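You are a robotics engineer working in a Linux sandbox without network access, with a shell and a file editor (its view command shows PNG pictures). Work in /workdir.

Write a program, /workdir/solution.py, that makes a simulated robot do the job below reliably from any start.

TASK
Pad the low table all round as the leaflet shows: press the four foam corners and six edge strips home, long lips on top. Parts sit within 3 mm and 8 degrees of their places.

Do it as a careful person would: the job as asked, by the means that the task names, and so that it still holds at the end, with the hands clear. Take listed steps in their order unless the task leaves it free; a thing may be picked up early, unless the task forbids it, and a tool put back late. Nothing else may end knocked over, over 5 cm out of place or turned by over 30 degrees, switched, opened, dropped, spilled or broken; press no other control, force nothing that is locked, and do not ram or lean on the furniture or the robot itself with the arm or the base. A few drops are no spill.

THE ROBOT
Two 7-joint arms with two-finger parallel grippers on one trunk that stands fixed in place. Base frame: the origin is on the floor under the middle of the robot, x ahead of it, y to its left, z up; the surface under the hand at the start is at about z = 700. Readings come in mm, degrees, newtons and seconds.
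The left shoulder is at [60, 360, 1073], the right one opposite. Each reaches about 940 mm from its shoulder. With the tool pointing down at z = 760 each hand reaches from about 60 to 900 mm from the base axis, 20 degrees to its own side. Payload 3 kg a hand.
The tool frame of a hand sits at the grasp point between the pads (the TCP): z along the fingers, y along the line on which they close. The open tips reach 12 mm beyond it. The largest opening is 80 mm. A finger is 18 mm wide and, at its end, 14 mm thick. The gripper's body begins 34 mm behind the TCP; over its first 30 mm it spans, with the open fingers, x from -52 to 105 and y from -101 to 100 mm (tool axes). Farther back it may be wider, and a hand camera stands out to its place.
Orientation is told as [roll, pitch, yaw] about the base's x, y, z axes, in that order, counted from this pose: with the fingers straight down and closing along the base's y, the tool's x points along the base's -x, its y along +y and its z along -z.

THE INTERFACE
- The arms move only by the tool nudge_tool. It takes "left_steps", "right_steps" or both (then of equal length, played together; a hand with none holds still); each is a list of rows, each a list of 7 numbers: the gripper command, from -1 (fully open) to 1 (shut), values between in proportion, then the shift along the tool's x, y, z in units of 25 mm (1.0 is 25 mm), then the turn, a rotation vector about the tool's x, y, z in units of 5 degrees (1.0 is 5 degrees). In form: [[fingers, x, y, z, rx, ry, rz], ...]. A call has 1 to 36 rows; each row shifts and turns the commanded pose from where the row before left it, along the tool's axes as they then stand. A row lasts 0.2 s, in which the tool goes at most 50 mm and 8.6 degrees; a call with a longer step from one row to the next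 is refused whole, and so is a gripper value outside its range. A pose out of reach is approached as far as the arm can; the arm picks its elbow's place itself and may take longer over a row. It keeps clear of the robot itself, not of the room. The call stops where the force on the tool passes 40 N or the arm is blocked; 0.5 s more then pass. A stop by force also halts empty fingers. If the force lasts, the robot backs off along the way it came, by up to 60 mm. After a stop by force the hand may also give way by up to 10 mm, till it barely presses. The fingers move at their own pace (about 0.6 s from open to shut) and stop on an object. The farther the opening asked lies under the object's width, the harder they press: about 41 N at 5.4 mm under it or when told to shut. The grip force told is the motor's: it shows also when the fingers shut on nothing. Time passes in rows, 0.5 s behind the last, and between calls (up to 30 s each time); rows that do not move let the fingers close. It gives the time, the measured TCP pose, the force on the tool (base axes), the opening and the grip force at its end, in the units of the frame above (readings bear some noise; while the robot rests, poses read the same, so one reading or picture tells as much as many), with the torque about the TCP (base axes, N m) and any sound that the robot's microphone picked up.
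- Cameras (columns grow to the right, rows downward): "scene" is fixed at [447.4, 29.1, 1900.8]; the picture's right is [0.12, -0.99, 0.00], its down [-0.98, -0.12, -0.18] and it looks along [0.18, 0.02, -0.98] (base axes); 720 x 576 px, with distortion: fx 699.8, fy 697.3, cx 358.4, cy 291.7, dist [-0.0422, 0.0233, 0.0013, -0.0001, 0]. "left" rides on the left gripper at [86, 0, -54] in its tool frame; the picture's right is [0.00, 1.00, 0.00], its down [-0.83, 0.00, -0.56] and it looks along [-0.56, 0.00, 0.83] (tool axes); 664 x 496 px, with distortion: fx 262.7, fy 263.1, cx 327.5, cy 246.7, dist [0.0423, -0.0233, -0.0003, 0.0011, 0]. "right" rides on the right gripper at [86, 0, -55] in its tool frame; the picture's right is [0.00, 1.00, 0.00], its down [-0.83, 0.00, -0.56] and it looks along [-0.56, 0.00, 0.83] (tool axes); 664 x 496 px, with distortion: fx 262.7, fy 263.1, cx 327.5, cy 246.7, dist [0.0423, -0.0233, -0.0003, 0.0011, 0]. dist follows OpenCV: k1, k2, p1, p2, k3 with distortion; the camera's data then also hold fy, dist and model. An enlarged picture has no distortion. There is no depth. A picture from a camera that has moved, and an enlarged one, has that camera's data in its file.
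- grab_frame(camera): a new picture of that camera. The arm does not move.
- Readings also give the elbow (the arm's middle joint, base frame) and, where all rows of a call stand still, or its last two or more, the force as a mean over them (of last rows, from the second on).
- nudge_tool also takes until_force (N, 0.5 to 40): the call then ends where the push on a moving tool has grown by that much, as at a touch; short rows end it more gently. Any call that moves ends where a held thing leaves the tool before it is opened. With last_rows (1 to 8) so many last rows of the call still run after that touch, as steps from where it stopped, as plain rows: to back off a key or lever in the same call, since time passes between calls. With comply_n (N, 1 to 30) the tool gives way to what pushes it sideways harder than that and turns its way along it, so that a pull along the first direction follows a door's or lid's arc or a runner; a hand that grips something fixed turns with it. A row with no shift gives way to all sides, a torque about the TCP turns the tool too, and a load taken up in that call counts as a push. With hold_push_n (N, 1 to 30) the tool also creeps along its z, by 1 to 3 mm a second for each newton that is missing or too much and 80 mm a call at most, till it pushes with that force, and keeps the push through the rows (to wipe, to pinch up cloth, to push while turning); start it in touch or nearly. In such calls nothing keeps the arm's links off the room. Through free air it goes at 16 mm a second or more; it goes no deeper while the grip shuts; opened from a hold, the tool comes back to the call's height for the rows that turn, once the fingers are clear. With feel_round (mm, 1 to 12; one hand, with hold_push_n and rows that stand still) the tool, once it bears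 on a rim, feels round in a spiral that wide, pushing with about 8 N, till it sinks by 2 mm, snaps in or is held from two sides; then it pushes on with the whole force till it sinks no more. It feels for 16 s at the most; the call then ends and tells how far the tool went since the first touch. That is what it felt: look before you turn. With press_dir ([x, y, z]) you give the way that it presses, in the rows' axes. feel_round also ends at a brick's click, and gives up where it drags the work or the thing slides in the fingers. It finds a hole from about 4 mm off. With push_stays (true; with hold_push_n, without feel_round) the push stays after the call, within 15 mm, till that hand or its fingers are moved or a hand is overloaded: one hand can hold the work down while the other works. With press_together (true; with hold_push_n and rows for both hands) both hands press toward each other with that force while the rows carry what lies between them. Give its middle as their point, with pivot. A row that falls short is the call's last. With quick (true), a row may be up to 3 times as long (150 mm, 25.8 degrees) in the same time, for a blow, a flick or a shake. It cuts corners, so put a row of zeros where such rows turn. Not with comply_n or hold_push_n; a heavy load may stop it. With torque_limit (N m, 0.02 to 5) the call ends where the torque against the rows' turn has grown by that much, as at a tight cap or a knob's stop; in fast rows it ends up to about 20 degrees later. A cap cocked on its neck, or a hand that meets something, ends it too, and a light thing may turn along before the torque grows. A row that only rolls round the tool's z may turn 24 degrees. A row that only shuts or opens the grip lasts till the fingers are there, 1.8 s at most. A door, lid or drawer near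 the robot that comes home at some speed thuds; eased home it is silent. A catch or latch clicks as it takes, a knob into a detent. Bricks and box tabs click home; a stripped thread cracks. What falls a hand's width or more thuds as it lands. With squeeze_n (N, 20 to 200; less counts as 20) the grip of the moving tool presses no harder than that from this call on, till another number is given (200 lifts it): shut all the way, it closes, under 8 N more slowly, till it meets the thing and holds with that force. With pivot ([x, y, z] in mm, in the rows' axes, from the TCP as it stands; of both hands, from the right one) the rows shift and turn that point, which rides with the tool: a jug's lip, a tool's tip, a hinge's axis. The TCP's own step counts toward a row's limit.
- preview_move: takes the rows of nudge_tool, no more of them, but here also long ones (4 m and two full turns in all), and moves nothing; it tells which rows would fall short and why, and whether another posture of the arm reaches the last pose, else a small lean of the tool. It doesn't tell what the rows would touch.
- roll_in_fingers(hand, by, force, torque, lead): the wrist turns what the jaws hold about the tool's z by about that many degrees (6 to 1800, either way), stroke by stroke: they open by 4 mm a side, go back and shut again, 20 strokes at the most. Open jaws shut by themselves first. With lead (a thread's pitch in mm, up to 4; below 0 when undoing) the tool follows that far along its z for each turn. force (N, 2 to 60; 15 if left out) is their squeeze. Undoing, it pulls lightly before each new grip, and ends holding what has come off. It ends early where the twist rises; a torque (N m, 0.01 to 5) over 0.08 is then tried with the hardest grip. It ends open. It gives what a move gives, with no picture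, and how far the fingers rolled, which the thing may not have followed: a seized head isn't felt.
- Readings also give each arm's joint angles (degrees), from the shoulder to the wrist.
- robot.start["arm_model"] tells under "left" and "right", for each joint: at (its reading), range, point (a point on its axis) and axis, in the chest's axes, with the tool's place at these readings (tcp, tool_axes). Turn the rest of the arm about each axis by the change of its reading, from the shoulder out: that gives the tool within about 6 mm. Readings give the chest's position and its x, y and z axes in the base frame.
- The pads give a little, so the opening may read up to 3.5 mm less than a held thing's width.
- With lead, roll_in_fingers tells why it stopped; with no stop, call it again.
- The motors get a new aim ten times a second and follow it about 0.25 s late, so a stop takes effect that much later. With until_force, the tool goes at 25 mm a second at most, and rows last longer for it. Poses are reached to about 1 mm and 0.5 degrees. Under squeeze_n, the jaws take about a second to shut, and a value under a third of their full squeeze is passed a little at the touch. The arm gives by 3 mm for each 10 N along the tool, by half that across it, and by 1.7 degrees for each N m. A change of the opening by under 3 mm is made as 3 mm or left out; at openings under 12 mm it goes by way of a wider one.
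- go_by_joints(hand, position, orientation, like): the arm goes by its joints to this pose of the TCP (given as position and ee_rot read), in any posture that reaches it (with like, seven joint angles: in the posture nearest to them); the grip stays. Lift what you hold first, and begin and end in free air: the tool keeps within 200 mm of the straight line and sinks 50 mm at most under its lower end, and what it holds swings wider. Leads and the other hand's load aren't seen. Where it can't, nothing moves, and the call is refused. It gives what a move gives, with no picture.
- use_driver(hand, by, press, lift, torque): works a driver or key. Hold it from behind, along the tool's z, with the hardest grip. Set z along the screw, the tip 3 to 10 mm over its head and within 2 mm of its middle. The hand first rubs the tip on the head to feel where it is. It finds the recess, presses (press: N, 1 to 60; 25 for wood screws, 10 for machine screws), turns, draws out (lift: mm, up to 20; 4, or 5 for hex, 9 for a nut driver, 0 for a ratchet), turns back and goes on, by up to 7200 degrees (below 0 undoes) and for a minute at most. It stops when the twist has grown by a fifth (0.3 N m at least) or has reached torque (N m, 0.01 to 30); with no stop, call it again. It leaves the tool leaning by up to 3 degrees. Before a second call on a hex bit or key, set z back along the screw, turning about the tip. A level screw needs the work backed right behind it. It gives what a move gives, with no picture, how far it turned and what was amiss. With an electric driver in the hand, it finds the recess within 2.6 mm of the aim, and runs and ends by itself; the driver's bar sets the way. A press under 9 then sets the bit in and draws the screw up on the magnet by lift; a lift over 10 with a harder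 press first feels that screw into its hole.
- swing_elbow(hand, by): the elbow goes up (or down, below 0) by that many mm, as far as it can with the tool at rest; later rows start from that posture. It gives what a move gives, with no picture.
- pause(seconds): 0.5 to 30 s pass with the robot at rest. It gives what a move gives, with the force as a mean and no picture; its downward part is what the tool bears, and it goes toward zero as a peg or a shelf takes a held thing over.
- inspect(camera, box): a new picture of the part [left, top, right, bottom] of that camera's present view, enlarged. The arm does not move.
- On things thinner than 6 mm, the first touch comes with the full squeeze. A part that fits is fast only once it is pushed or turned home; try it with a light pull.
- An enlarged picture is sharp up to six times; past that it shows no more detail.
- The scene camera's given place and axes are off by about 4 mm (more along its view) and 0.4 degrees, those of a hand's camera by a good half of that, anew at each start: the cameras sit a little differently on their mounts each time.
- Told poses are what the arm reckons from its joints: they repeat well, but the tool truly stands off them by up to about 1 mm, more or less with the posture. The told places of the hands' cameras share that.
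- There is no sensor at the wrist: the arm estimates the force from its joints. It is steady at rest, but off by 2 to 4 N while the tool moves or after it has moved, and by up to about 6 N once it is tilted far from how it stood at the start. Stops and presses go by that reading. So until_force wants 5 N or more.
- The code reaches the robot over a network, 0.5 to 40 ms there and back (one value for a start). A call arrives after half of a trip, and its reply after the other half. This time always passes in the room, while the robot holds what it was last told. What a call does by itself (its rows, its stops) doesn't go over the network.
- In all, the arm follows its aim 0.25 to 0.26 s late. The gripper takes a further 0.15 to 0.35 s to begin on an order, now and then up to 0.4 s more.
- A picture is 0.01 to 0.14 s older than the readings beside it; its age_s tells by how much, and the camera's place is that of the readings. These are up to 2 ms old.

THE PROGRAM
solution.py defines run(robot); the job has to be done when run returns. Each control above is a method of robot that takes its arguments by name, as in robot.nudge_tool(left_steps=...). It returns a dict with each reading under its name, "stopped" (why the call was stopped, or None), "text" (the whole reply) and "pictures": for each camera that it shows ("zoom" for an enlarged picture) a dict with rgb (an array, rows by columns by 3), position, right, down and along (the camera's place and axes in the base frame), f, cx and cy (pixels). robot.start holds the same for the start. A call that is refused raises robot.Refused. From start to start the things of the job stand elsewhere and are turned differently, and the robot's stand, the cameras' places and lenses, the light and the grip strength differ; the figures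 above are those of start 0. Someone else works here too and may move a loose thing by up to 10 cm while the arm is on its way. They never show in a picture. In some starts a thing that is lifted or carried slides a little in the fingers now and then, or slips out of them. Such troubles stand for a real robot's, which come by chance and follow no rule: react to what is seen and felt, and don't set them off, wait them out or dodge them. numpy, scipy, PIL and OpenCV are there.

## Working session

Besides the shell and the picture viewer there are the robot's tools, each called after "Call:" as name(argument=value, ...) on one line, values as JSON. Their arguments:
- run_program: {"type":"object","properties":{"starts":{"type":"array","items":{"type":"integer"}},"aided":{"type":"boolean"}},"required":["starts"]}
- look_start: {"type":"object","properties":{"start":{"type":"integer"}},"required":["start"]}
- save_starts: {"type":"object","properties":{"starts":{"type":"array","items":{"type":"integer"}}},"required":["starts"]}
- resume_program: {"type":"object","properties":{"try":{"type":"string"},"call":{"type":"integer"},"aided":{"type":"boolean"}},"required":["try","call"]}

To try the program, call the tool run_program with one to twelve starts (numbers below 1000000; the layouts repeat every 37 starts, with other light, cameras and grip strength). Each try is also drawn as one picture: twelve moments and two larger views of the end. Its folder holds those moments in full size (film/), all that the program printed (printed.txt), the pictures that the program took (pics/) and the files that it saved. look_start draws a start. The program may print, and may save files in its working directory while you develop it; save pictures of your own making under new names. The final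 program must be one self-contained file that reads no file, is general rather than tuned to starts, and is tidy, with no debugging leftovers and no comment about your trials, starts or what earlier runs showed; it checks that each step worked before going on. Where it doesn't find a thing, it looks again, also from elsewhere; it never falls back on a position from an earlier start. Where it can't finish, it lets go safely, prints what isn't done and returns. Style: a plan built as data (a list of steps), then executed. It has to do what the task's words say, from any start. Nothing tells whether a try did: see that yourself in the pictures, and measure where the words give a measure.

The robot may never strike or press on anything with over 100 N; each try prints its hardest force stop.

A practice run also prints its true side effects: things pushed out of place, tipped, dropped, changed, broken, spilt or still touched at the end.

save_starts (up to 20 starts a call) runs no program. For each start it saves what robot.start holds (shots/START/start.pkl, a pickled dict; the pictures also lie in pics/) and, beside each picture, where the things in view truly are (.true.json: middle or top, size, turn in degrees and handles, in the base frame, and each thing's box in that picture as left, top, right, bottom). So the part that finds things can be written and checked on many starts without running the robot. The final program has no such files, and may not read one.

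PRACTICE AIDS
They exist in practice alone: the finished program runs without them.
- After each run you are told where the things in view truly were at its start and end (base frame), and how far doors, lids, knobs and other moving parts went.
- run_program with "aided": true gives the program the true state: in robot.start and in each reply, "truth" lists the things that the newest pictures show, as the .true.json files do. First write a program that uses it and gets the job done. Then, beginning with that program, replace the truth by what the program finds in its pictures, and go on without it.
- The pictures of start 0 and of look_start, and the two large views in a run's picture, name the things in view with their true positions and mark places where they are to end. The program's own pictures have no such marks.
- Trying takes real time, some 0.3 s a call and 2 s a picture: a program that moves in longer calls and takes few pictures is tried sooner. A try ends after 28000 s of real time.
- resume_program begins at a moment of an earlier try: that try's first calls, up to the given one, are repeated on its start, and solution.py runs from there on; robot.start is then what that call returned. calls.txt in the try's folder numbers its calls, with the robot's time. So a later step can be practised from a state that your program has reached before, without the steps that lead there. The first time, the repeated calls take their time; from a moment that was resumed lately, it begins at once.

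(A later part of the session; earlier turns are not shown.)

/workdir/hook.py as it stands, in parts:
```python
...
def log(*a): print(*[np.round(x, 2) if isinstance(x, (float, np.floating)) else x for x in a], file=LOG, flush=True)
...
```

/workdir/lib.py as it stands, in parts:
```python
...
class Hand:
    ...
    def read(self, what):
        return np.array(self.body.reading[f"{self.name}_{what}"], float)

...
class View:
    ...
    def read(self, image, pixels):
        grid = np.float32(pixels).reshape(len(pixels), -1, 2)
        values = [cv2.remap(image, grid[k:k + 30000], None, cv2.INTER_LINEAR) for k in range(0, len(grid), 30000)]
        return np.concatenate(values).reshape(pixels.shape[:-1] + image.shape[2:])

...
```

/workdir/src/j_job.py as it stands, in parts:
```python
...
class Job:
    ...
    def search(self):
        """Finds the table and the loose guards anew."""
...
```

Call:
run_program(starts=[100,113,114,115,117,118,119,120,122,124,126,128], aided=true)

```text
start 100: the program ran to its end; ended at 1635 s after 1191 calls; force stops 0; side effects: none; picture: runs/053_start100/film.png
truly, at the start (base frame, mm): low table middle [532.0, 159.0, 780.0], turned -179.0 degrees; foam corner piece middle [568.0, 355.0, 732.0], turned 41.0 degrees; foam corner piece middle [567.0, -206.0, 732.0], turned 44.0 degrees; foam corner piece middle [567.0, -304.0, 732.0], turned 47.0 degrees; foam corner piece middle [566.0, 449.0, 732.0], turned 50.0 degrees; foam edge strip middle [661.0, 415.0, 732.0], turned -88.0 degrees; foam edge strip middle [661.0, -255.0, 732.0], turned -93.0 degrees; foam edge strip middle [733.0, 415.0, 732.0], turned -91.0 degrees; foam edge strip middle [733.0, -255.0, 732.0], turned -88.0 degrees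; foam edge strip middle [805.0, 415.0, 732.0], turned -93.0 degrees; foam edge strip middle [805.0, -255.0, 732.0], turned -91.0 degrees
truly, at the end (base frame, mm): low table middle [534.0, 157.0, 780.0], turned -179.0 degrees; foam corner piece middle [353.0, 43.0, 837.0], turned -44.0 degrees; foam corner piece middle [713.0, 52.0, 857.0], turned 46.0 degrees; foam corner piece middle [708.0, 271.0, 857.0], turned 136.0 degrees; foam corner piece middle [348.0, 262.0, 837.0], turned -134.0 degrees; foam edge strip middle [720.0, 162.0, 858.0], turned 91.0 degrees; foam edge strip middle [457.0, 274.0, 843.0], turned -179.0 degrees; foam edge strip middle [341.0, 152.0, 837.0], turned -89.0 degrees; foam edge strip middle [604.0, 39.0, 851.0], turned 1.0 degrees; foam edge strip middle [598.0, 278.0, 851.0], turned -179.0 degrees; foam edge strip middle [463.0, 36.0, 843.0], turned 1.0 degrees; spare corner guard middle [559.0, -539.0, 719.0], turned -134.0 degrees; sponge middle [522.0, -435.0, 716.0]; guard tray middle [605.0, -595.0, 717.0], turned -90.0 degrees; spray bottle middle [790.0, -645.0, 835.0], turned 80.0 degrees; spare corner guard middle [652.0, -653.0, 719.0], turned 44.0 degrees
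truly, parts that move: spray bottle trigger turns from 0 (shut) to 20 (open) degrees: -0 at the start, -0 to -0 on the way, -0 at the end
press on one corner of the first long side: the corner is not where it was
press on one corner of the first long side: the fingers do not get round the corner
press on one corner of the first long side: stopped in row 9 (right hand): the held thing left the tool; the commanded pose is now the measured one
press on the other corner of the first long side: stopped in row 13 (right hand): the held thing left the tool; the commanded pose is now the measured one
press on the other corner of the first long side: stopped in row 4 (right hand): the held thing left the tool; the commanded pose is now the measured one
press on one strip of the first long side: stopped in row 3 (right hand): the held thing left the tool; the commanded pose is now the measured one
one corner of the second long side: stopped in row 8 (left hand): the held thing left the tool; the commanded pose is now the measured one
press on one corner of the second long side: the corner has come off the edge

start 113: the program ran to its end; ended at 1009 s after 762 calls; force stops 0; side effects: none; picture: runs/053_start113/film.png
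truly, at the start (base frame, mm): low table middle [678.0, 41.0, 788.0], turned 91.0 degrees; foam corner piece middle [568.0, 305.0, 732.0], turned 41.0 degrees; foam corner piece middle [567.0, -256.0, 732.0], turned 44.0 degrees; foam corner piece middle [567.0, -354.0, 732.0], turned 47.0 degrees; foam corner piece middle [566.0, 399.0, 732.0], turned 50.0 degrees; foam edge strip middle [661.0, 365.0, 732.0], turned -88.0 degrees; foam edge strip middle [661.0, -305.0, 732.0], turned -93.0 degrees; foam edge strip middle [733.0, 365.0, 732.0], turned -91.0 degrees; foam edge strip middle [733.0, -305.0, 732.0], turned -88.0 degrees; foam edge strip middle [805.0, 365.0, 732.0], turned -93.0 degrees; foam edge strip middle [805.0, -305.0, 732.0], turned -91.0 degrees
truly, at the end (base frame, mm): low table middle [683.0, 46.0, 788.0], turned 90.0 degrees; foam corner piece middle [793.0, 226.0, 855.0], turned 135.0 degrees; foam corner piece middle [793.0, -135.0, 855.0], turned 45.0 degrees; foam corner piece middle [573.0, -134.0, 855.0], turned -45.0 degrees; foam corner piece middle [574.0, 226.0, 855.0], turned -135.0 degrees; foam edge strip middle [684.0, 236.0, 855.0], turned 180.0 degrees; foam edge strip middle [564.0, 116.0, 855.0], turned -90.0 degrees; foam edge strip middle [803.0, 116.0, 855.0], turned 90.0 degrees; foam edge strip middle [683.0, -144.0, 855.0], turned 0.0 degrees; foam edge strip middle [564.0, -25.0, 855.0], turned -90.0 degrees; foam edge strip middle [802.0, -25.0, 855.0], turned 90.0 degrees; sponge middle [522.0, -485.0, 716.0]; spare corner guard middle [559.0, -589.0, 719.0], turned -134.0 degrees; guard tray middle [605.0, -645.0, 717.0], turned -90.0 degrees; spray bottle middle [790.0, -695.0, 835.0], turned 80.0 degrees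; spare corner guard middle [652.0, -703.0, 719.0], turned 44.0 degrees
truly, parts that move: spray bottle trigger turns from 0 (shut) to 20 (open) degrees: -0 at the start, -0 to -0 on the way, -0 at the end

start 114: the program ran to its end; ended at 1020 s after 780 calls; force stops 0; side effects: none; picture: runs/053_start114/film.png
truly, at the start (base frame, mm): low table middle [652.0, 85.0, 780.0], turned -175.0 degrees; foam corner piece middle [668.0, 305.0, 732.0], turned 41.0 degrees; foam corner piece middle [667.0, -256.0, 732.0], turned 44.0 degrees; foam corner piece middle [667.0, -354.0, 732.0], turned 47.0 degrees; foam corner piece middle [666.0, 399.0, 732.0], turned 50.0 degrees; foam edge strip middle [761.0, 365.0, 732.0], turned -88.0 degrees; foam edge strip middle [761.0, -305.0, 732.0], turned -93.0 degrees; foam edge strip middle [833.0, 365.0, 732.0], turned -91.0 degrees; foam edge strip middle [833.0, -305.0, 732.0], turned -88.0 degrees; foam edge strip middle [905.0, 364.0, 732.0], turned -93.0 degrees; foam edge strip middle [905.0, -305.0, 732.0], turned -91.0 degrees
truly, at the end (base frame, mm): low table middle [654.0, 84.0, 780.0], turned -175.0 degrees; foam corner piece middle [819.0, 209.0, 857.0], turned 140.0 degrees; foam corner piece middle [839.0, -10.0, 857.0], turned 50.0 degrees; foam corner piece middle [481.0, -42.0, 837.0], turned -40.0 degrees; foam corner piece middle [461.0, 177.0, 837.0], turned -130.0 degrees; foam edge strip middle [839.0, 101.0, 858.0], turned 95.0 degrees; foam edge strip middle [731.0, -29.0, 851.0], turned 5.0 degrees; foam edge strip middle [569.0, 196.0, 843.0], turned -175.0 degrees; foam edge strip middle [591.0, -41.0, 843.0], turned 5.0 degrees; foam edge strip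 middle [709.0, 209.0, 851.0], turned -175.0 degrees; foam edge strip middle [461.0, 67.0, 837.0], turned -85.0 degrees; sponge middle [622.0, -485.0, 716.0]; spare corner guard middle [659.0, -589.0, 719.0], turned -134.0 degrees; guard tray middle [705.0, -645.0, 717.0], turned -90.0 degrees
truly, parts that move: spray bottle trigger turns from 0 (shut) to 20 (open) degrees: -0 at the start, -0 to -0 on the way, -0 at the end

start 115: the program ran to its end; ended at 927 s after 750 calls; force stops 0; side effects: none; picture: runs/053_start115/film.png
truly, at the start (base frame, mm): low table middle [546.0, 28.0, 780.0], turned 170.0 degrees; foam corner piece middle [568.0, 305.0, 732.0], turned 41.0 degrees; foam corner piece middle [567.0, -256.0, 732.0], turned 44.0 degrees; foam corner piece middle [567.0, -354.0, 732.0], turned 47.0 degrees; foam corner piece middle [566.0, 399.0, 732.0], turned 50.0 degrees; foam edge strip middle [661.0, 365.0, 732.0], turned -88.0 degrees; foam edge strip middle [661.0, -305.0, 732.0], turned -93.0 degrees; foam edge strip middle [733.0, 365.0, 732.0], turned -91.0 degrees; foam edge strip middle [733.0, -305.0, 732.0], turned -88.0 degrees; foam edge strip middle [805.0, 365.0, 732.0], turned -93.0 degrees; foam edge strip middle [805.0, -305.0, 732.0], turned -91.0 degrees
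truly, at the end (base frame, mm): low table middle [551.0, 27.0, 780.0], turned -167.0 degrees; foam corner piece middle [347.0, 91.0, 837.0], turned -122.0 degrees; foam corner piece middle [748.0, -40.0, 857.0], turned 58.0 degrees; foam corner piece middle [397.0, -123.0, 837.0], turned -32.0 degrees; foam corner piece middle [697.0, 174.0, 857.0], turned 148.0 degrees; foam edge strip middle [732.0, 69.0, 858.0], turned 103.0 degrees; foam edge strip middle [643.0, -74.0, 851.0], turned 13.0 degrees; foam edge strip middle [588.0, 158.0, 851.0], turned -167.0 degrees; foam edge strip middle [506.0, -107.0, 843.0], turned 13.0 degrees; foam edge strip middle [451.0, 126.0, 843.0], turned -167.0 degrees; foam edge strip middle [363.0, -18.0, 837.0], turned -77.0 degrees; sponge middle [522.0, -485.0, 716.0]; spare corner guard middle [559.0, -589.0, 719.0], turned -134.0 degrees; guard tray middle [605.0, -645.0, 717.0], turned -90.0 degrees; spray bottle middle [790.0, -695.0, 835.0], turned 80.0 degrees; spare corner guard middle [652.0, -703.0, 719.0], turned 44.0 degrees
truly, parts that move: spray bottle trigger turns from 0 (shut) to 20 (open) degrees: -0 at the start, -0 to -0 on the way, -0 at the end

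start 117: the program ran to its end; ended at 898 s after 745 calls; force stops 0; side effects: none; picture: runs/053_start117/film.png
truly, at the start (base frame, mm): low table middle [560.0, -14.0, 780.0], turned 4.0 degrees; foam corner piece middle [568.0, 255.0, 732.0], turned 41.0 degrees; foam corner piece middle [567.0, -306.0, 732.0], turned 44.0 degrees; foam corner piece middle [567.0, -404.0, 732.0], turned 47.0 degrees; foam corner piece middle [566.0, 349.0, 732.0], turned 50.0 degrees; foam edge strip middle [661.0, 315.0, 732.0], turned -88.0 degrees; foam edge strip middle [661.0, -355.0, 732.0], turned -93.0 degrees; foam edge strip middle [733.0, 315.0, 732.0], turned -91.0 degrees; foam edge strip middle [733.0, -355.0, 732.0], turned -88.0 degrees; foam edge strip middle [805.0, 315.0, 732.0], turned -93.0 degrees; foam edge strip middle [805.0, -355.0, 732.0], turned -91.0 degrees; dark work board middle [785.0, -20.0, 707.0], turned -90.0 degrees
truly, at the end (base frame, mm): low table middle [558.0, -24.0, 780.0], turned -18.0 degrees; foam corner piece middle [759.0, 26.0, 857.0], turned 117.0 degrees; foam corner piece middle [691.0, -182.0, 857.0], turned 27.0 degrees; foam corner piece middle [349.0, -71.0, 837.0], turned -63.0 degrees; foam corner piece middle [417.0, 137.0, 837.0], turned -153.0 degrees; foam edge strip middle [374.0, 36.0, 837.0], turned -108.0 degrees; foam edge strip middle [584.0, -158.0, 851.0], turned -18.0 degrees; foam edge strip middle [658.0, 69.0, 851.0], turned 162.0 degrees; foam edge strip middle [450.0, -114.0, 843.0], turned -18.0 degrees; foam edge strip middle [524.0, 113.0, 843.0], turned 162.0 degrees; foam edge strip middle [734.0, -81.0, 858.0], turned 72.0 degrees; sponge middle [522.0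, -535.0, 716.0]; spare corner guard middle [559.0, -639.0, 719.0], turned -134.0 degrees; guard tray middle [605.0, -695.0, 717.0], turned -90.0 degrees; spray bottle middle [790.0, -745.0, 835.0], turned 80.0 degrees
truly, parts that move: spray bottle trigger turns from 0 (shut) to 20 (open) degrees: -0 at the start, -0 to -0 on the way, -0 at the end

start 118: the program ran to its end; ended at 1055 s after 802 calls; force stops 0; side effects: none; picture: runs/053_start118/film.png
truly, at the start (base frame, mm): low table middle [609.0, -53.0, 780.0], turned -18.0 degrees; foam corner piece middle [618.0, 255.0, 732.0], turned 41.0 degrees; foam corner piece middle [617.0, -306.0, 732.0], turned 44.0 degrees; foam corner piece middle [617.0, -404.0, 732.0], turned 47.0 degrees; foam corner piece middle [616.0, 349.0, 732.0], turned 50.0 degrees; foam edge strip middle [711.0, 315.0, 732.0], turned -88.0 degrees; foam edge strip middle [711.0, -355.0, 732.0], turned -93.0 degrees; foam edge strip middle [783.0, 315.0, 732.0], turned -91.0 degrees; foam edge strip middle [783.0, -355.0, 732.0], turned -88.0 degrees; foam edge strip middle [855.0, 315.0, 732.0], turned -93.0 degrees; foam edge strip middle [855.0, -355.0, 732.0], turned -91.0 degrees; sponge middle [572.0, -535.0, 716.0]
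truly, at the end (base frame, mm): low table middle [610.0, -52.0, 780.0], turned -18.0 degrees; foam corner piece middle [468.0, 108.0, 838.0], turned -153.0 degrees; foam corner piece middle [402.0, -101.0, 837.0], turned -63.0 degrees; foam corner piece middle [744.0, -210.0, 857.0], turned 27.0 degrees; foam corner piece middle [811.0, -1.0, 858.0], turned 117.0 degrees; foam edge strip middle [426.0, 7.0, 837.0], turned -108.0 degrees; foam edge strip middle [637.0, -186.0, 851.0], turned -18.0 degrees; foam edge strip middle [710.0, 41.0, 852.0], turned 162.0 degrees; foam edge strip middle [503.0, -143.0, 843.0], turned -18.0 degrees; foam edge strip middle [576.0, 84.0, 844.0], turned 162.0 degrees; foam edge strip middle [787.0, -109.0, 858.0], turned 72.0 degrees; sponge middle [572.0, -535.0, 716.0]; spare corner guard middle [609.0, -639.0, 719.0], turned -134.0 degrees; guard tray middle [655.0, -695.0, 717.0], turned -90.0 degrees
truly, parts that move: spray bottle trigger turns from 0 (shut) to 20 (open) degrees: -0 at the start, -0 to -0 on the way, -0 at the end
press on the other corner of the second long side: the corner is not where it was

start 119: the program ran to its end; ended at 1382 s after 999 calls; force stops 0; side effects: none; picture: runs/053_start119/film.png
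truly, at the start (base frame, mm): low table middle [607.0, -32.0, 787.0], turned 94.0 degrees; foam corner piece middle [618.0, 255.0, 732.0], turned 41.0 degrees; foam corner piece middle [617.0, -306.0, 732.0], turned 44.0 degrees; foam corner piece middle [617.0, -404.0, 732.0], turned 47.0 degrees; foam corner piece middle [616.0, 349.0, 732.0], turned 50.0 degrees; foam edge strip middle [711.0, 315.0, 732.0], turned -88.0 degrees; foam edge strip middle [711.0, -355.0, 732.0], turned -93.0 degrees; foam edge strip middle [783.0, 315.0, 732.0], turned -91.0 degrees; foam edge strip middle [783.0, -355.0, 732.0], turned -88.0 degrees; foam edge strip middle [855.0, 315.0, 732.0], turned -93.0 degrees; foam edge strip middle [855.0, -355.0, 732.0], turned -91.0 degrees; sponge middle [572.0, -535.0, 716.0]
truly, at the end (base frame, mm): low table middle [609.0, -31.0, 788.0], turned 94.0 degrees; foam corner piece middle [732.0, -203.0, 855.0], turned 49.0 degrees; foam corner piece middle [706.0, 156.0, 855.0], turned 139.0 degrees; foam corner piece middle [513.0, -219.0, 855.0], turned -41.0 degrees; foam corner piece middle [487.0, 140.0, 855.0], turned -131.0 degrees; foam edge strip middle [495.0, -110.0, 855.0], turned -86.0 degrees; foam edge strip middle [485.0, 30.0, 855.0], turned -86.0 degrees; foam edge strip middle [595.0, 158.0, 855.0], turned -176.0 degrees; foam edge strip middle [623.0, -221.0, 855.0], turned 4.0 degrees; foam edge strip middle [723.0, 48.0, 855.0], turned 94.0 degrees; foam edge strip middle [733.0, -93.0, 855.0], turned 94.0 degrees; sponge middle [572.0, -535.0, 716.0]; spare corner guard middle [609.0, -639.0, 719.0], turned -134.0 degrees; spray bottle trigger middle [834.0, -781.0, 925.0], turned to -0.0 degrees (shut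 0.0, open 20.0); guard tray middle [655.0, -695.0, 717.0], turned -90.0 degrees
truly, parts that move: spray bottle trigger turns from 0 (shut) to 20 (open) degrees: -0 at the start, -0 to -0 on the way, -0 at the end
one corner of the first long side: the corner is not in the fingers
press on one corner of the first long side: the corner has come off the edge
one corner of the first long side: the table has moved
press on the other corner of the second long side: the corner is not in the fingers
press on the other corner of the second long side: stopped in row 17 (left hand): the held thing left the tool; the commanded pose is now the measured one

start 120: the program ran to its end; ended at 1391 s after 981 calls; force stops 0; side effects: none; picture: runs/053_start120/film.png
truly, at the start (base frame, mm): low table middle [617.0, 47.0, 788.0], turned -173.0 degrees; foam corner piece middle [568.0, 305.0, 732.0], turned 41.0 degrees; foam corner piece middle [567.0, -256.0, 732.0], turned 44.0 degrees; foam corner piece middle [567.0, -354.0, 732.0], turned 47.0 degrees; foam corner piece middle [566.0, 399.0, 732.0], turned 50.0 degrees; foam edge strip middle [661.0, 365.0, 732.0], turned -88.0 degrees; foam edge strip middle [661.0, -305.0, 732.0], turned -93.0 degrees; foam edge strip middle [733.0, 365.0, 732.0], turned -91.0 degrees; foam edge strip middle [733.0, -305.0, 732.0], turned -88.0 degrees; foam edge strip middle [805.0, 365.0, 732.0], turned -93.0 degrees; foam edge strip middle [805.0, -305.0, 732.0], turned -91.0 degrees
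truly, at the end (base frame, mm): low table middle [617.0, 44.0, 788.0], turned -173.0 degrees; foam corner piece middle [425.0, 130.0, 855.0], turned -128.0 degrees; foam corner piece middle [810.0, -42.0, 855.0], turned 52.0 degrees; foam corner piece middle [453.0, -87.0, 855.0], turned -38.0 degrees; foam corner piece middle [782.0, 176.0, 855.0], turned 142.0 degrees; foam edge strip middle [806.0, 68.0, 855.0], turned 97.0 degrees; foam edge strip middle [532.0, 154.0, 855.0], turned -173.0 degrees; foam edge strip middle [429.0, 20.0, 855.0], turned -83.0 degrees; foam edge strip middle [702.0, -65.0, 855.0], turned 7.0 degrees; foam edge strip middle [672.0, 172.0, 855.0], turned -173.0 degrees; foam edge strip middle [563.0, -83.0, 855.0], turned 7.0 degrees; sponge middle [522.0, -485.0, 716.0]; spare corner guard middle [559.0, -589.0, 719.0], turned -134.0 degrees; guard tray middle [605.0, -645.0, 717.0], turned -90.0 degrees; spray bottle middle [790.0, -695.0, 835.0], turned 80.0 degrees; spare corner guard middle [652.0, -703.0, 719.0], turned 44.0 degrees
truly, parts that move: spray bottle trigger turns from 0 (shut) to 20 (open) degrees: -0 at the start, -0 to -0 on the way, -0 at the end
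one strip of the first long side: the strip is not in the fingers
press on one strip of the first long side: the strip has come off the edge
press on the other corner of the second long side: stopped in row 3 (left hand): the held thing left the tool; the commanded pose is now the measured one

start 122: the program ran to its end; ended at 1071 s after 828 calls; force stops 1, the hardest at 40 N; side effects: none; picture: runs/053_start122/film.png
truly, at the start (base frame, mm): low table middle [557.0, 68.0, 780.0], turned -173.0 degrees; foam corner piece middle [568.0, 305.0, 732.0], turned 41.0 degrees; foam corner piece middle [567.0, -256.0, 732.0], turned 44.0 degrees; foam corner piece middle [567.0, -354.0, 732.0], turned 47.0 degrees; foam corner piece middle [566.0, 399.0, 732.0], turned 50.0 degrees; foam edge strip middle [661.0, 365.0, 732.0], turned -88.0 degrees; foam edge strip middle [661.0, -305.0, 732.0], turned -93.0 degrees; foam edge strip middle [733.0, 365.0, 732.0], turned -91.0 degrees; foam edge strip middle [733.0, -305.0, 732.0], turned -88.0 degrees; foam edge strip middle [805.0, 365.0, 732.0], turned -93.0 degrees; foam edge strip middle [805.0, -305.0, 732.0], turned -91.0 degrees
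truly, at the end (base frame, mm): low table middle [558.0, 67.0, 780.0], turned -173.0 degrees; foam corner piece middle [362.0, 153.0, 837.0], turned -128.0 degrees; foam corner piece middle [747.0, -20.0, 857.0], turned 52.0 degrees; foam corner piece middle [390.0, -65.0, 837.0], turned -38.0 degrees; foam corner piece middle [719.0, 198.0, 857.0], turned 142.0 degrees; foam edge strip middle [610.0, 194.0, 851.0], turned -173.0 degrees; foam edge strip middle [639.0, -43.0, 851.0], turned 7.0 degrees; foam edge strip middle [470.0, 176.0, 843.0], turned -173.0 degrees; foam edge strip middle [499.0, -61.0, 843.0], turned 7.0 degrees; foam edge strip middle [743.0, 90.0, 858.0], turned 97.0 degrees; foam edge strip middle [366.0, 43.0, 837.0], turned -83.0 degrees; spray bottle trigger middle [783.0, -731.0, 925.0], turned to -0.0 degrees (shut 0.0, open 20.0); sponge middle [522.0, -485.0, 716.0]; spare corner guard middle [559.0, -589.0, 719.0], turned -134.0 degrees; guard tray middle [605.0, -645.0, 717.0], turned -90.0 degrees; spray bottle middle [790.0, -695.0, 835.0], turned 80.0 degrees
truly, parts that move: spray bottle trigger turns from 0 (shut) to 20 (open) degrees: -0 at the start, -0 to -0 on the way, -0 at the end
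press on the other corner of the second long side: the corner is not where it was

start 124: the program ran to its end; ended at 966 s after 764 calls; force stops 0; side effects: none; picture: runs/053_start124/film.png
truly, at the start (base frame, mm): low table middle [577.0, 43.0, 780.0], turned 171.0 degrees; foam corner piece middle [568.0, 305.0, 732.0], turned 41.0 degrees; foam corner piece middle [567.0, -256.0, 732.0], turned 44.0 degrees; foam corner piece middle [567.0, -354.0, 732.0], turned 47.0 degrees; foam corner piece middle [566.0, 399.0, 732.0], turned 50.0 degrees; foam edge strip middle [661.0, 365.0, 732.0], turned -88.0 degrees; foam edge strip middle [661.0, -305.0, 732.0], turned -93.0 degrees; foam edge strip middle [733.0, 365.0, 732.0], turned -91.0 degrees; foam edge strip middle [733.0, -305.0, 732.0], turned -88.0 degrees; foam edge strip middle [805.0, 365.0, 732.0], turned -93.0 degrees; foam edge strip middle [805.0, -305.0, 732.0], turned -91.0 degrees
truly, at the end (base frame, mm): low table middle [550.0, 45.0, 780.0], turned -166.0 degrees; foam corner piece middle [345.0, 107.0, 837.0], turned -121.0 degrees; foam corner piece middle [398.0, -106.0, 837.0], turned -31.0 degrees; foam corner piece middle [747.0, -20.0, 857.0], turned 59.0 degrees; foam corner piece middle [695.0, 193.0, 857.0], turned 149.0 degrees; foam edge strip middle [586.0, 177.0, 851.0], turned -166.0 degrees; foam edge strip middle [643.0, -55.0, 851.0], turned 14.0 degrees; foam edge strip middle [449.0, 143.0, 843.0], turned -166.0 degrees; foam edge strip middle [506.0, -89.0, 843.0], turned 14.0 degrees; foam edge strip middle [730.0, 89.0, 858.0], turned 104.0 degrees; foam edge strip middle [362.0, -2.0, 837.0], turned -76.0 degrees; sponge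 middle [522.0, -485.0, 716.0]; spare corner guard middle [559.0, -589.0, 719.0], turned -134.0 degrees; guard tray middle [605.0, -645.0, 717.0], turned -90.0 degrees; spray bottle middle [790.0, -695.0, 835.0], turned 80.0 degrees; spare corner guard middle [652.0, -703.0, 719.0], turned 44.0 degrees
truly, parts that move: spray bottle trigger turns from 0 (shut) to 20 (open) degrees: -0 at the start, -0 to -0 on the way, -0 at the end
press on the other corner of the second long side: the corner is not where it was

start 126: the program ran to its end; ended at 1175 s after 893 calls; force stops 0; side effects: none; picture: runs/053_start126/film.png
truly, at the start (base frame, mm): low table middle [637.0, -67.0, 780.0], turned -180.0 degrees; foam corner piece middle [618.0, 255.0, 732.0], turned 41.0 degrees; foam corner piece middle [617.0, -306.0, 732.0], turned 44.0 degrees; foam corner piece middle [617.0, -404.0, 732.0], turned 47.0 degrees; foam corner piece middle [616.0, 349.0, 732.0], turned 50.0 degrees; foam edge strip middle [711.0, 315.0, 732.0], turned -88.0 degrees; foam edge strip middle [711.0, -355.0, 732.0], turned -93.0 degrees; foam edge strip middle [783.0, 315.0, 732.0], turned -91.0 degrees; foam edge strip middle [783.0, -355.0, 732.0], turned -88.0 degrees; foam edge strip middle [855.0, 315.0, 732.0], turned -93.0 degrees; foam edge strip middle [855.0, -355.0, 732.0], turned -91.0 degrees
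truly, at the end (base frame, mm): low table middle [638.0, -70.0, 780.0], turned -180.0 degrees; foam corner piece middle [454.0, 39.0, 837.0], turned -135.0 degrees; foam corner piece middle [455.0, -181.0, 837.0], turned -45.0 degrees; foam corner piece middle [815.0, -178.0, 857.0], turned 46.0 degrees; foam corner piece middle [813.0, 41.0, 857.0], turned 135.0 degrees; foam edge strip middle [445.0, -71.0, 837.0], turned -90.0 degrees; foam edge strip middle [706.0, -189.0, 851.0], turned 0.0 degrees; foam edge strip middle [704.0, 50.0, 851.0], turned -180.0 degrees; foam edge strip middle [565.0, -190.0, 843.0], turned 0.0 degrees; foam edge strip middle [563.0, 49.0, 843.0], turned -180.0 degrees; foam edge strip middle [824.0, -68.0, 858.0], turned 90.0 degrees; sponge middle [572.0, -535.0, 716.0]; spare corner guard middle [609.0, -639.0, 719.0], turned -134.0 degrees; guard tray middle [655.0, -695.0, 717.0], turned -90.0 degrees
truly, parts that move: spray bottle trigger turns from 0 (shut) to 20 (open) degrees: -0 at the start, -0 to -0 on the way, -0 at the end
press on the other corner of the second long side: stopped in row 26 (left hand): the held thing left the tool; the commanded pose is now the measured one
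press on the strip of one short side: stopped in row 4 (right hand): the held thing left the tool; the commanded pose is now the measured one
one strip of the second long side: the strip has tipped in the fingers
press on one strip of the second long side: the strip has slid in the fingers

start 128: the program ran to its end; ended at 1311 s after 824 calls; force stops 0; side effects: none; picture: runs/053_start128/film.png
truly, at the start (base frame, mm): low table middle [637.0, 66.0, 780.0], turned -171.0 degrees; foam corner piece middle [668.0, 405.0, 732.0], turned 41.0 degrees; foam corner piece middle [667.0, -156.0, 732.0], turned 44.0 degrees; foam corner piece middle [667.0, -254.0, 732.0], turned 47.0 degrees; foam corner piece middle [666.0, 499.0, 732.0], turned 50.0 degrees; foam edge strip middle [761.0, 465.0, 732.0], turned -88.0 degrees; foam edge strip middle [761.0, -205.0, 732.0], turned -93.0 degrees; foam edge strip middle [833.0, 465.0, 732.0], turned -91.0 degrees; foam edge strip middle [833.0, -205.0, 732.0], turned -88.0 degrees; foam edge strip middle [905.0, 464.0, 732.0], turned -93.0 degrees; foam edge strip middle [905.0, -205.0, 732.0], turned -91.0 degrees; sponge middle [622.0, -385.0, 716.0]
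truly, at the end (base frame, mm): low table middle [568.0, 71.0, 780.0], turned -148.0 degrees; foam corner piece middle [775.0, 70.0, 857.0], turned 77.0 degrees; foam corner piece middle [469.0, -118.0, 837.0], turned -13.0 degrees; foam corner piece middle [660.0, 257.0, 857.0], turned 167.0 degrees; foam edge strip middle [687.0, 5.0, 851.0], turned 32.0 degrees; foam edge strip middle [712.0, -22.0, 732.0], turned 47.0 degrees; foam edge strip middle [785.0, 465.0, 726.0], turned -92.0 degrees; foam edge strip middle [842.0, -204.0, 726.0], turned -88.0 degrees; foam edge strip middle [905.0, 464.0, 732.0], turned -93.0 degrees; foam edge strip middle [567.0, -69.0, 843.0], turned 32.0 degrees; spare corner guard middle [659.0, -489.0, 719.0], turned -134.0 degrees; sponge middle [622.0, -385.0, 716.0]; guard tray middle [705.0, -545.0, 717.0], turned -90.0 degrees; spare corner guard middle [752.0, -603.0, 719.0], turned 44.0 degrees; spray bottle middle [890.0, -595.0, 835.0], turned 80.0 degrees
truly, parts that move: spray bottle trigger turns from 0 (shut) to 20 (open) degrees: -0 at the start, -0 to -0 on the way, -0 at the end
one strip of the first long side: the strip is not in the fingers
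press on one strip of the first long side: the strip has come off the edge
press on one strip of the first long side: the strip is not in the fingers
press on one strip of the first long side: the fingers do not get round the strip
press on the other strip of the first long side: stopped in row 6 (left hand): the held thing left the tool; the commanded pose is now the measured one
the other corner of the second long side: the corner is not in the fingers
press on the other corner of the second long side: the corner has come off the edge
press on the other corner of the second long side: no corner can be brought there
press on the other corner of the second long side: no corner can be brought there
press on the other corner of the second long side: no corner can be brought there
press on the other corner of the second long side: no corner can be brought there
press on the other corner of the second long side: no corner can be brought there
press on the other corner of the second long side: no corner can be brought there
press on the other corner of the second long side: no corner can be brought there
press on the other corner of the second long side: no corner can be brought there
press on the other corner of the second long side: no corner can be brought there
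press on the other corner of the second long side: no corner can be brought there
press on the other corner of the second long side: no corner can be brought there
Not done: press on the other corner of the second long side; press on the strip of one short side; press on the strip of the other short side; press on one strip of the second long side; press on the other strip of the second long side; put the table back; look the padding over; take the hands away
```

```bash
cd /workdir && cp -r src src_053 && python3 t55.py 053 | cut -c1-240; sed -n '/pad the other corner of the second/,$p' runs/053_start128/log.txt | sed 's/  */ /g;s/the commanded pose[^[]*//' | grep -v "fit strip None" | cut -c1-185 | head -48; echo == 122; grep -n -B5 -A4 "passed\|40 N\|force on the tool pass" runs/053_start122/log.txt | sed 's/  */ /g' | cut -c1-220 | head -24
```

```text
053_start100 41 p3c carry r9 +9s | p9c carry r13 +17s | p11c carry r4 +2s | p15s carry r3 +3s | p21c lineup0 r8 +20s | (p27c setdown) | (p28c carry) | (p28c carry)
053_start113 20 
053_start114 20 
053_start115 20 (p19s carry)
053_start117 20 
053_start118 24 (p11c carry)
053_start119 32 p2c lineup0 r8 +22s | (p17c carry) | (p17c carry) | p17c carry r1 +5s | (p20c carry) | (p20c carry) | p22c carry r17 +10s | (p24c lineup1)
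053_start120 30 p6s lineup2 r1 +22s | (p11c carry) | p14c carry r3 +3s | (p28s carry)
053_start122 22 
053_start124 22 
053_start126 26 p12c carry r26 +12s | p16s carry r4 +13s
053_start128 23 p6s lineup4 r3 +34s | p15s setdown r6 +10s | p23c lineup1 r6 +30s
#599 t=867 pad the other corner of the second long side
 #599 choose right [ 666.9 -155.8 731. ] grip 11 
 #602 examine True err [-0.7 -0.9 -0.3] dyaw 0.6 tilt 0.6/90 0.93 0.0 0.06 0.52
 #604 fit corner None ok 0.92 193 moved [-0.1 -0.2 0.3 -0.3 0.2 -0.3] err [-0.9 -1.1 0. ] dyaw 0.3 tilt 0.5/90 
 #609 close_on short [ 0.1 0. -0.2] [-0.7 0.7 2.2]
 #615 fit corner right ok 0.90 103 moved [ 1.3 1.5 -4. -4.5 -4.7 -0.2] err [-1.4 0.2 -0.7] dyaw -1.2 tilt 8.1/98 open 51.2 5.5N gap 2.5
 #615 fit table None ok 0.96 333 moved [-0.7 -1.8 3.4 0.4 0.6 0.1] err [0.4 0.5 1.9] dyaw -0.2 tilt 3.4/3 
 #615 take_places block 2 err [0.4 0.5 1.9] dyaw -0.2 tilt 3.4/3
 #623 fit corner right ok 0.90 103 moved [ 0.7 -0.4 0.5 -0.3 -0.6 0.4] err [-1.1 -0. -0.9] dyaw -0.7 tilt 3.6/93 open 51.2 4.8N gap 1.6
 #623 fit table None ok 0.96 128 moved [-0.3 0.2 -0.4 -0.3 -0.2 -0.1] err [0.3 0.3 1.5] dyaw -0.3 tilt 3.6/3 
 #624 stopped in row 6 (right hand): the held thing left the tool; ['heard: thud'] [-0.1, 0.0, 1.4] [-0.3, 0.3, -0.5] [315. 65.4 857.6]
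 #625 ['heard: thud, thud'] [-0.1, 0.0, 1.2] [-0.2, 0.1, -0.7]
 TROUBLE in line_up the corner is not in the fingers
 TROUBLE in push_on the corner is not in the fingers
 #644 fit corner table FAIL 0.01 1 moved [0. 0. 0. 0. 0. 0.] err [-189.6 154.6 3. ] dyaw 89.7 tilt 3.8/92 
 TROUBLE in pad the corner has come off the edge
#644 t=933 recover
#646 t=936 search
 #650 fit table None ok 0.88 438 moved [ 0.6 0.8 -1. 0.1 0.6 -0. ] err [0.2 1.3 0.5] dyaw -0.3 tilt 3.0/3 
 #650 fit corner table FAIL 0.00 0 moved [0. 0. 0. 0. 0. 0.] err [-155.2 155.8 1.2] dyaw 89.7 tilt 3.0/92 
 #654 fit table None ok 0.80 614 moved [-0.1 -0.2 -0.5 -0.2 -0. 0. ] err [0.2 0.9 0. ] dyaw -0.3 tilt 3.1/3 
 #654 fit corner table FAIL 0.00 0 moved [0. 0. 0. 0. 0. 0.] err [-155.1 155.6 0.9] dyaw 89.7 tilt 3.1/92 
 #658 fit table None ok 0.82 865 moved [-0. -0.2 -0.3 -0.1 -0.1 0. ] err [ 0.2 0.6 -0.3] dyaw -0.3 tilt 3.2/3 
 #658 fit corner table FAIL 0.00 0 moved [0. 0. 0. 0. 0. 0.] err [-154.9 155.4 0.4] dyaw 89.8 tilt 3.2/92 
 #662 fit table None ok 0.81 1159 moved [ 0.4 -0.1 0.2 0.2 -0. 0. ] err [ 0.7 0.7 -0. ] dyaw -0.3 tilt 3.2/3 
 #662 fit corner table FAIL 0.00 0 moved [0. 0. 0. 0. 0. 0.] err [-154.5 155.6 0.3] dyaw 89.8 tilt 3.2/92 
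#662 t=972 pad the other corner of the second long side
 TROUBLE in pad no corner can be brought there
#662 t=972 recover
#662 t=972 search
 #666 fit table None ok 0.87 443 moved [-0.3 0.8 1. 0.1 0.1 -0. ] err [0.2 1.7 1. ] dyaw -0.3 tilt 3.0/3 
 #666 fit corner table FAIL 0.00 0 moved [0. 0. 0. 0. 0. 0.] err [-155.3 156. 1.5] dyaw 89.8 tilt 3.0/92 
 #670 fit table None ok 0.79 607 moved [ 0.2 -0.1 -0.1 0. 0. -0. ] err [0.4 1.6 0.8] dyaw -0.3 tilt 3.0/3 
 #670 fit corner table FAIL 0.00 0 moved [0. 0. 0. 0. 0. 0.] err [-155.1 156.1 1.4] dyaw 89.8 tilt 3.0/92 
 #674 fit table None ok 0.80 813 moved [-0.1 -0.4 -0.8 -0.2 -0.2 0.1] err [0.4 0.9 0. ] dyaw -0.2 tilt 3.2/3 
 #674 fit corner table FAIL 0.00 0 moved [0. 0. 0. 0. 0. 0.] err [-154.7 155.6 0.4] dyaw 89.8 tilt 3.2/92 
 #678 fit table None ok 0.80 1120 moved [ 0.2 -0.2 0. 0.1 0. -0. ] err [0.7 0.9 0. ] dyaw -0.2 tilt 3.2/3 
 #678 fit corner table FAIL 0.00 0 moved [0. 0. 0. 0. 0. 0.] err [-154.5 155.7 0.3] dyaw 89.8 tilt 3.2/92 
#678 t=1005 pad the other corner of the second long side
 TROUBLE in pad no corner can be brought there
#678 t=1005 recover
#678 t=1005 search
 #682 fit table None ok 0.91 443 moved [-0.4 0.7 0.6 0.1 0.2 -0. ] err [0. 1.7 0.6] dyaw -0.3 tilt 3.0/3 
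 #682 fit corner table FAIL 0.00 0 moved [0. 0. 0. 0. 0. 0.] err [-155.4 155.9 1.1] dyaw 89.8 tilt 3.0/92 
 #686 fit table None ok 0.79 595 moved [ 0.2 -0.1 -0.2 -0. 0. -0. ] err [0.2 1.6 0.5] dyaw -0.3 tilt 3.0/3 
 #686 fit corner table FAIL 0.00 0 moved [0. 0. 0. 0. 0. 0.] err [-155.2 155.9 1.1] dyaw 89.8 tilt 3.0/92 
 #690 fit table None ok 0.79 821 moved [-0.1 -0.5 -0.8 -0.2 -0.2 0.1] err [ 0.3 0.8 -0.3] dyaw -0.2 tilt 3.2/3 
 #690 fit corner table FAIL 0.00 0 moved [0. 0. 0. 0. 0. 0.] err [-154.8 155.5 0.1] dyaw 89.8 tilt 3.2/92 
== 122
234- #662 fit table None ok 0.65 132 moved [ 0.8 -0.4 -0.4 -0.2 -0.1 -0.1] err [ 5.3 0. -0.2] dyaw 1.4 tilt 3.7/3 
235- #668 fit strip left ok 0.59 73 moved [ 0.1 1.1 -0.4 1.3 1.2 0.4] err [-2.6 0.2 -0. ] dyaw 0.1 tilt 4.9/95 open 35.6 16.8N gap 0.5
236- #668 fit table None ok 0.64 147 moved [ 1.2 -0.4 -0.4 -0.1 -0.1 -0.1] err [ 5.6 -0.2 -0.6] dyaw 1.3 tilt 3.9/3 
237- #668 line_up aside -1.87
238- #671 rest_on_top dz 2.15 [-2.1 2.1 4.6]
239: #672 stopped in row 7 (left hand): the force on the tool passed its limit at 40 N (the readings are from after the [] [-1.3, 0.4, 0.0] [-0.4, -1.3, 0.0]
240- #687 ['heard: snap'] [-5.7, 16.4, 1.5] [-1.2, -9.5, 2.1]
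241- #689 push_home True past 6.51 F -11.68 [-2. 11.8 5.4] hold [-1.4 -9.2 2.2] curve -8:-10 -6:-9 -5:-9 -4:-9 -3:-8 -1:-6 0:-7 1:-4 2:-3 2:-1 3:-1 4:1 4:2 5:4 6:4 7:7 7:4 7:1
242- #689 push_on aside 0.0
243- #695 fit table None ok 0.77 496 moved [-5.2 -2.4 1.1 1. 0.8 -1.4] err [0.3 0.5 0.5] dyaw 0.9 tilt 2.9/3 
```

View /workdir/runs/053_start128/film.png

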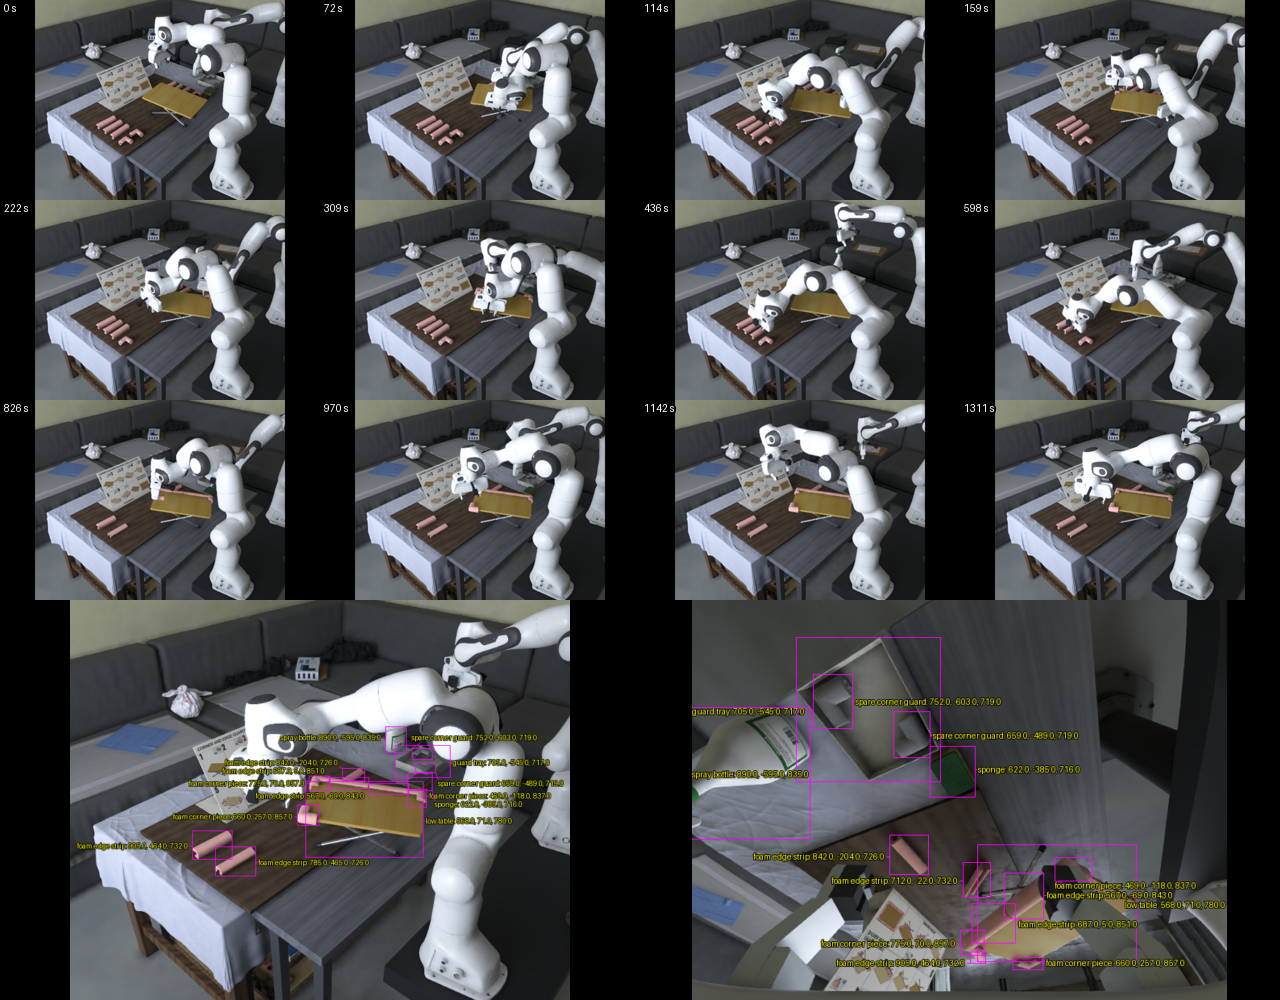

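```bash
cd /workdir && for s in 100 119; do echo == $s; grep -n -B5 "TROUBLE in line_up" runs/053_start$s/log.txt | sed 's/  */ /g;s/the commanded pose[^[]*//' | cut -c1-180 | head -14; done; cat > t72.py <<'EOF'
import re,glob,sys,numpy as np
# every loss of a guard: kind, stage, place, last grip force, and whether the try was completed
for tag in sys.argv[1:]:
    soft=[]
    for d in sorted(glob.glob(f'runs/{tag}_start*')):
        L=open(d+'/log.txt').read().splitlines(); done='Not done' not in open(d+'/printed.txt').read()
        last=None; stage=''; kind=''; n=0
        for i,l in enumerate(L):
            if 'close_on' in l: stage='carry'; last=None; n=0
            m=re.search(r'fit (corner|strip) (\w+) .*?(?:open ([\d.]+) ([\d.]+)N gap (\S+))?$',l.rstrip())
            if m and m.group(2)!='table': kind=m.group(1)
            if m and m.group(3):
                last=m.group(3,4,5)
                if kind=='corner' and float(last[0])<60 and stage=='carry': soft.append(float(last[1]))
            if 'take_places' in l and stage=='carry': stage='lineup'
            if 'rest_on_top' in l: stage='push'
            if 'set_down' in l: stage='setdown'
            m=re.search(r'#(\d+) stopped in row (\d+) .*left the tool.*(\[[^]]*\])$',l.rstrip())
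            if m and any('TROUBLE' in x for x in L[i+1:i+3]) and stage in('lineup','push'):
                print(d[5:],kind,stage,'r'+m.group(2),m.group(3),last,'thud'*('thud' in l), 'DONE' if done else 'failed')
    print(tag,'soft corner force',np.percentile(soft,[5,25,50,75,95]).round(1))
EOF
python3 t72.py 039 041 048 049 050 053
```

```text
== 100
234- #503 close_on short [-0. -0. 0.4] [-1.4 -1. 0.2]
235- #509 fit corner left ok 0.81 90 moved [-1.4 1.9 -0.4 2.8 -1.7 -0.1] err [-1.7 1.3 -1.1] dyaw -0.1 tilt 6.1/90 open 50.7 6.9N gap 0.6
236- #509 fit table None ok 0.91 276 moved [ 3.5 -0.2 1.5 1.7 0.5 -0.2] err [0.7 0.2 1.8] dyaw -0.3 tilt 3.3/3 
237- #509 take_places block 2 err [0.7 0.2 1.8] dyaw -0.3 tilt 3.3/3
238- #514 stopped in row 8 (left hand): the held thing left the tool; ['heard: thud'] [-1.3, -1.0, -0.3] [-0.5, 0.0, -1.2] [702.1 251.1 906.5]
239: TROUBLE in line_up stopped in row 8 (left hand): the held thing left the tool; 
== 119
22- #51 fit corner right ok 0.91 86 moved [ 1.6 -1.5 -1.7 -0.9 -3.1 1.7] err [ 1.3 -1.5 -2. ] dyaw 1.2 tilt 8.9/93 open 50.9 5.2N gap 3.7
23- #51 fit table None ok 0.94 349 moved [ 0.4 1.1 0.2 -0.1 -0. 0.2] err [1.2 1.1 0.4] dyaw -0.4 tilt 6.1/6 
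24- #51 take_places block 4 err [1.2 1.1 0.4] dyaw -0.4 tilt 6.1/6
25- #58 stopped in row 8 (right hand): the held thing left the tool; [] [-0.3, 1.5, 1.1] [-0.8, 0.5, 0.5] [ 378. -239.9 883.5]
26- #59 ['heard: thud'] [-0.1, 1.3, 1.0] [-1.4, -0.2, 1.2]
27: TROUBLE in line_up the corner is not in the fingers
--
49- #103 fit corner right ok 0.80 90 moved [ 0.1 -1.8 1.2 -3.4 1. 1.7] err [-0.5 -2.3 -0.5] dyaw 1.6 tilt 9.7/93 open 51.0 5.9N gap -0.8
50- #103 fit table None ok 0.96 329 moved [ 3.2 0.8 -2.5 -1.1 -0.1 -0.2] err [1.3 0. 0.4] dyaw -0.8 tilt 6.1/6 
51- #103 take_places block 4 err [1.3 0. 0.4] dyaw -0.8 tilt 6.1/6
52- #111 fit corner right ok 0.82 86 moved [-0.2 0.1 -0.5 0.2 0.4 -0.1] err [-0.5 -2.8 -0.4] dyaw 1.3 tilt 5.9/94 open 51.0 5.6N gap -0.1
53- #111 fit table None FAIL 0.39 47 moved [0. 0. 0. 0. 0. 0.] err [ 0.3 -0.9 0.5] dyaw -0.8 tilt 6.1/5 
54: TROUBLE in line_up the table has moved
039_start24 strip push r3 [0.0, 0.9, 1.1] ('22.4', '15.0', '4.9') thud failed
039_start27 corner push r11 [0.7, 1.4, 0.3] ('66.1', '22.7', '1.6') thud failed
039_start27 corner push r3 [0.2, 0.8, -1.0] ('66.1', '22.7', '1.6')  failedTraceback (most recent call last):
  File "/workdir/t72.py", line 21, in <module>
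    print(tag,'soft corner force',np.percentile(soft,[5,25,50,75,95]).round(1))
                                  ~~~~~~~~~~~~~^^^^^^^^^^^^^^^^^^^^^^
    return _quantile_unchecked(
        a, q, axis, out, overwrite_input, method, keepdims, weights)
    return _ureduce(a,
                    func=_quantile_ureduce_func,
    ...<5 lines>...
                    overwrite_input=overwrite_input,
                    method=method)
    r = func(a, **kwargs)
    result = _quantile(arr,
                       quantiles=q,
    ...<2 lines>...
                       out=out,
                       weights=wgt)
    slices_having_nans = np.isnan(arr[-1, ...])
                                  ~~~^^^^^^^^^
IndexError: index -1 is out of bounds for axis 0 with size 0
```

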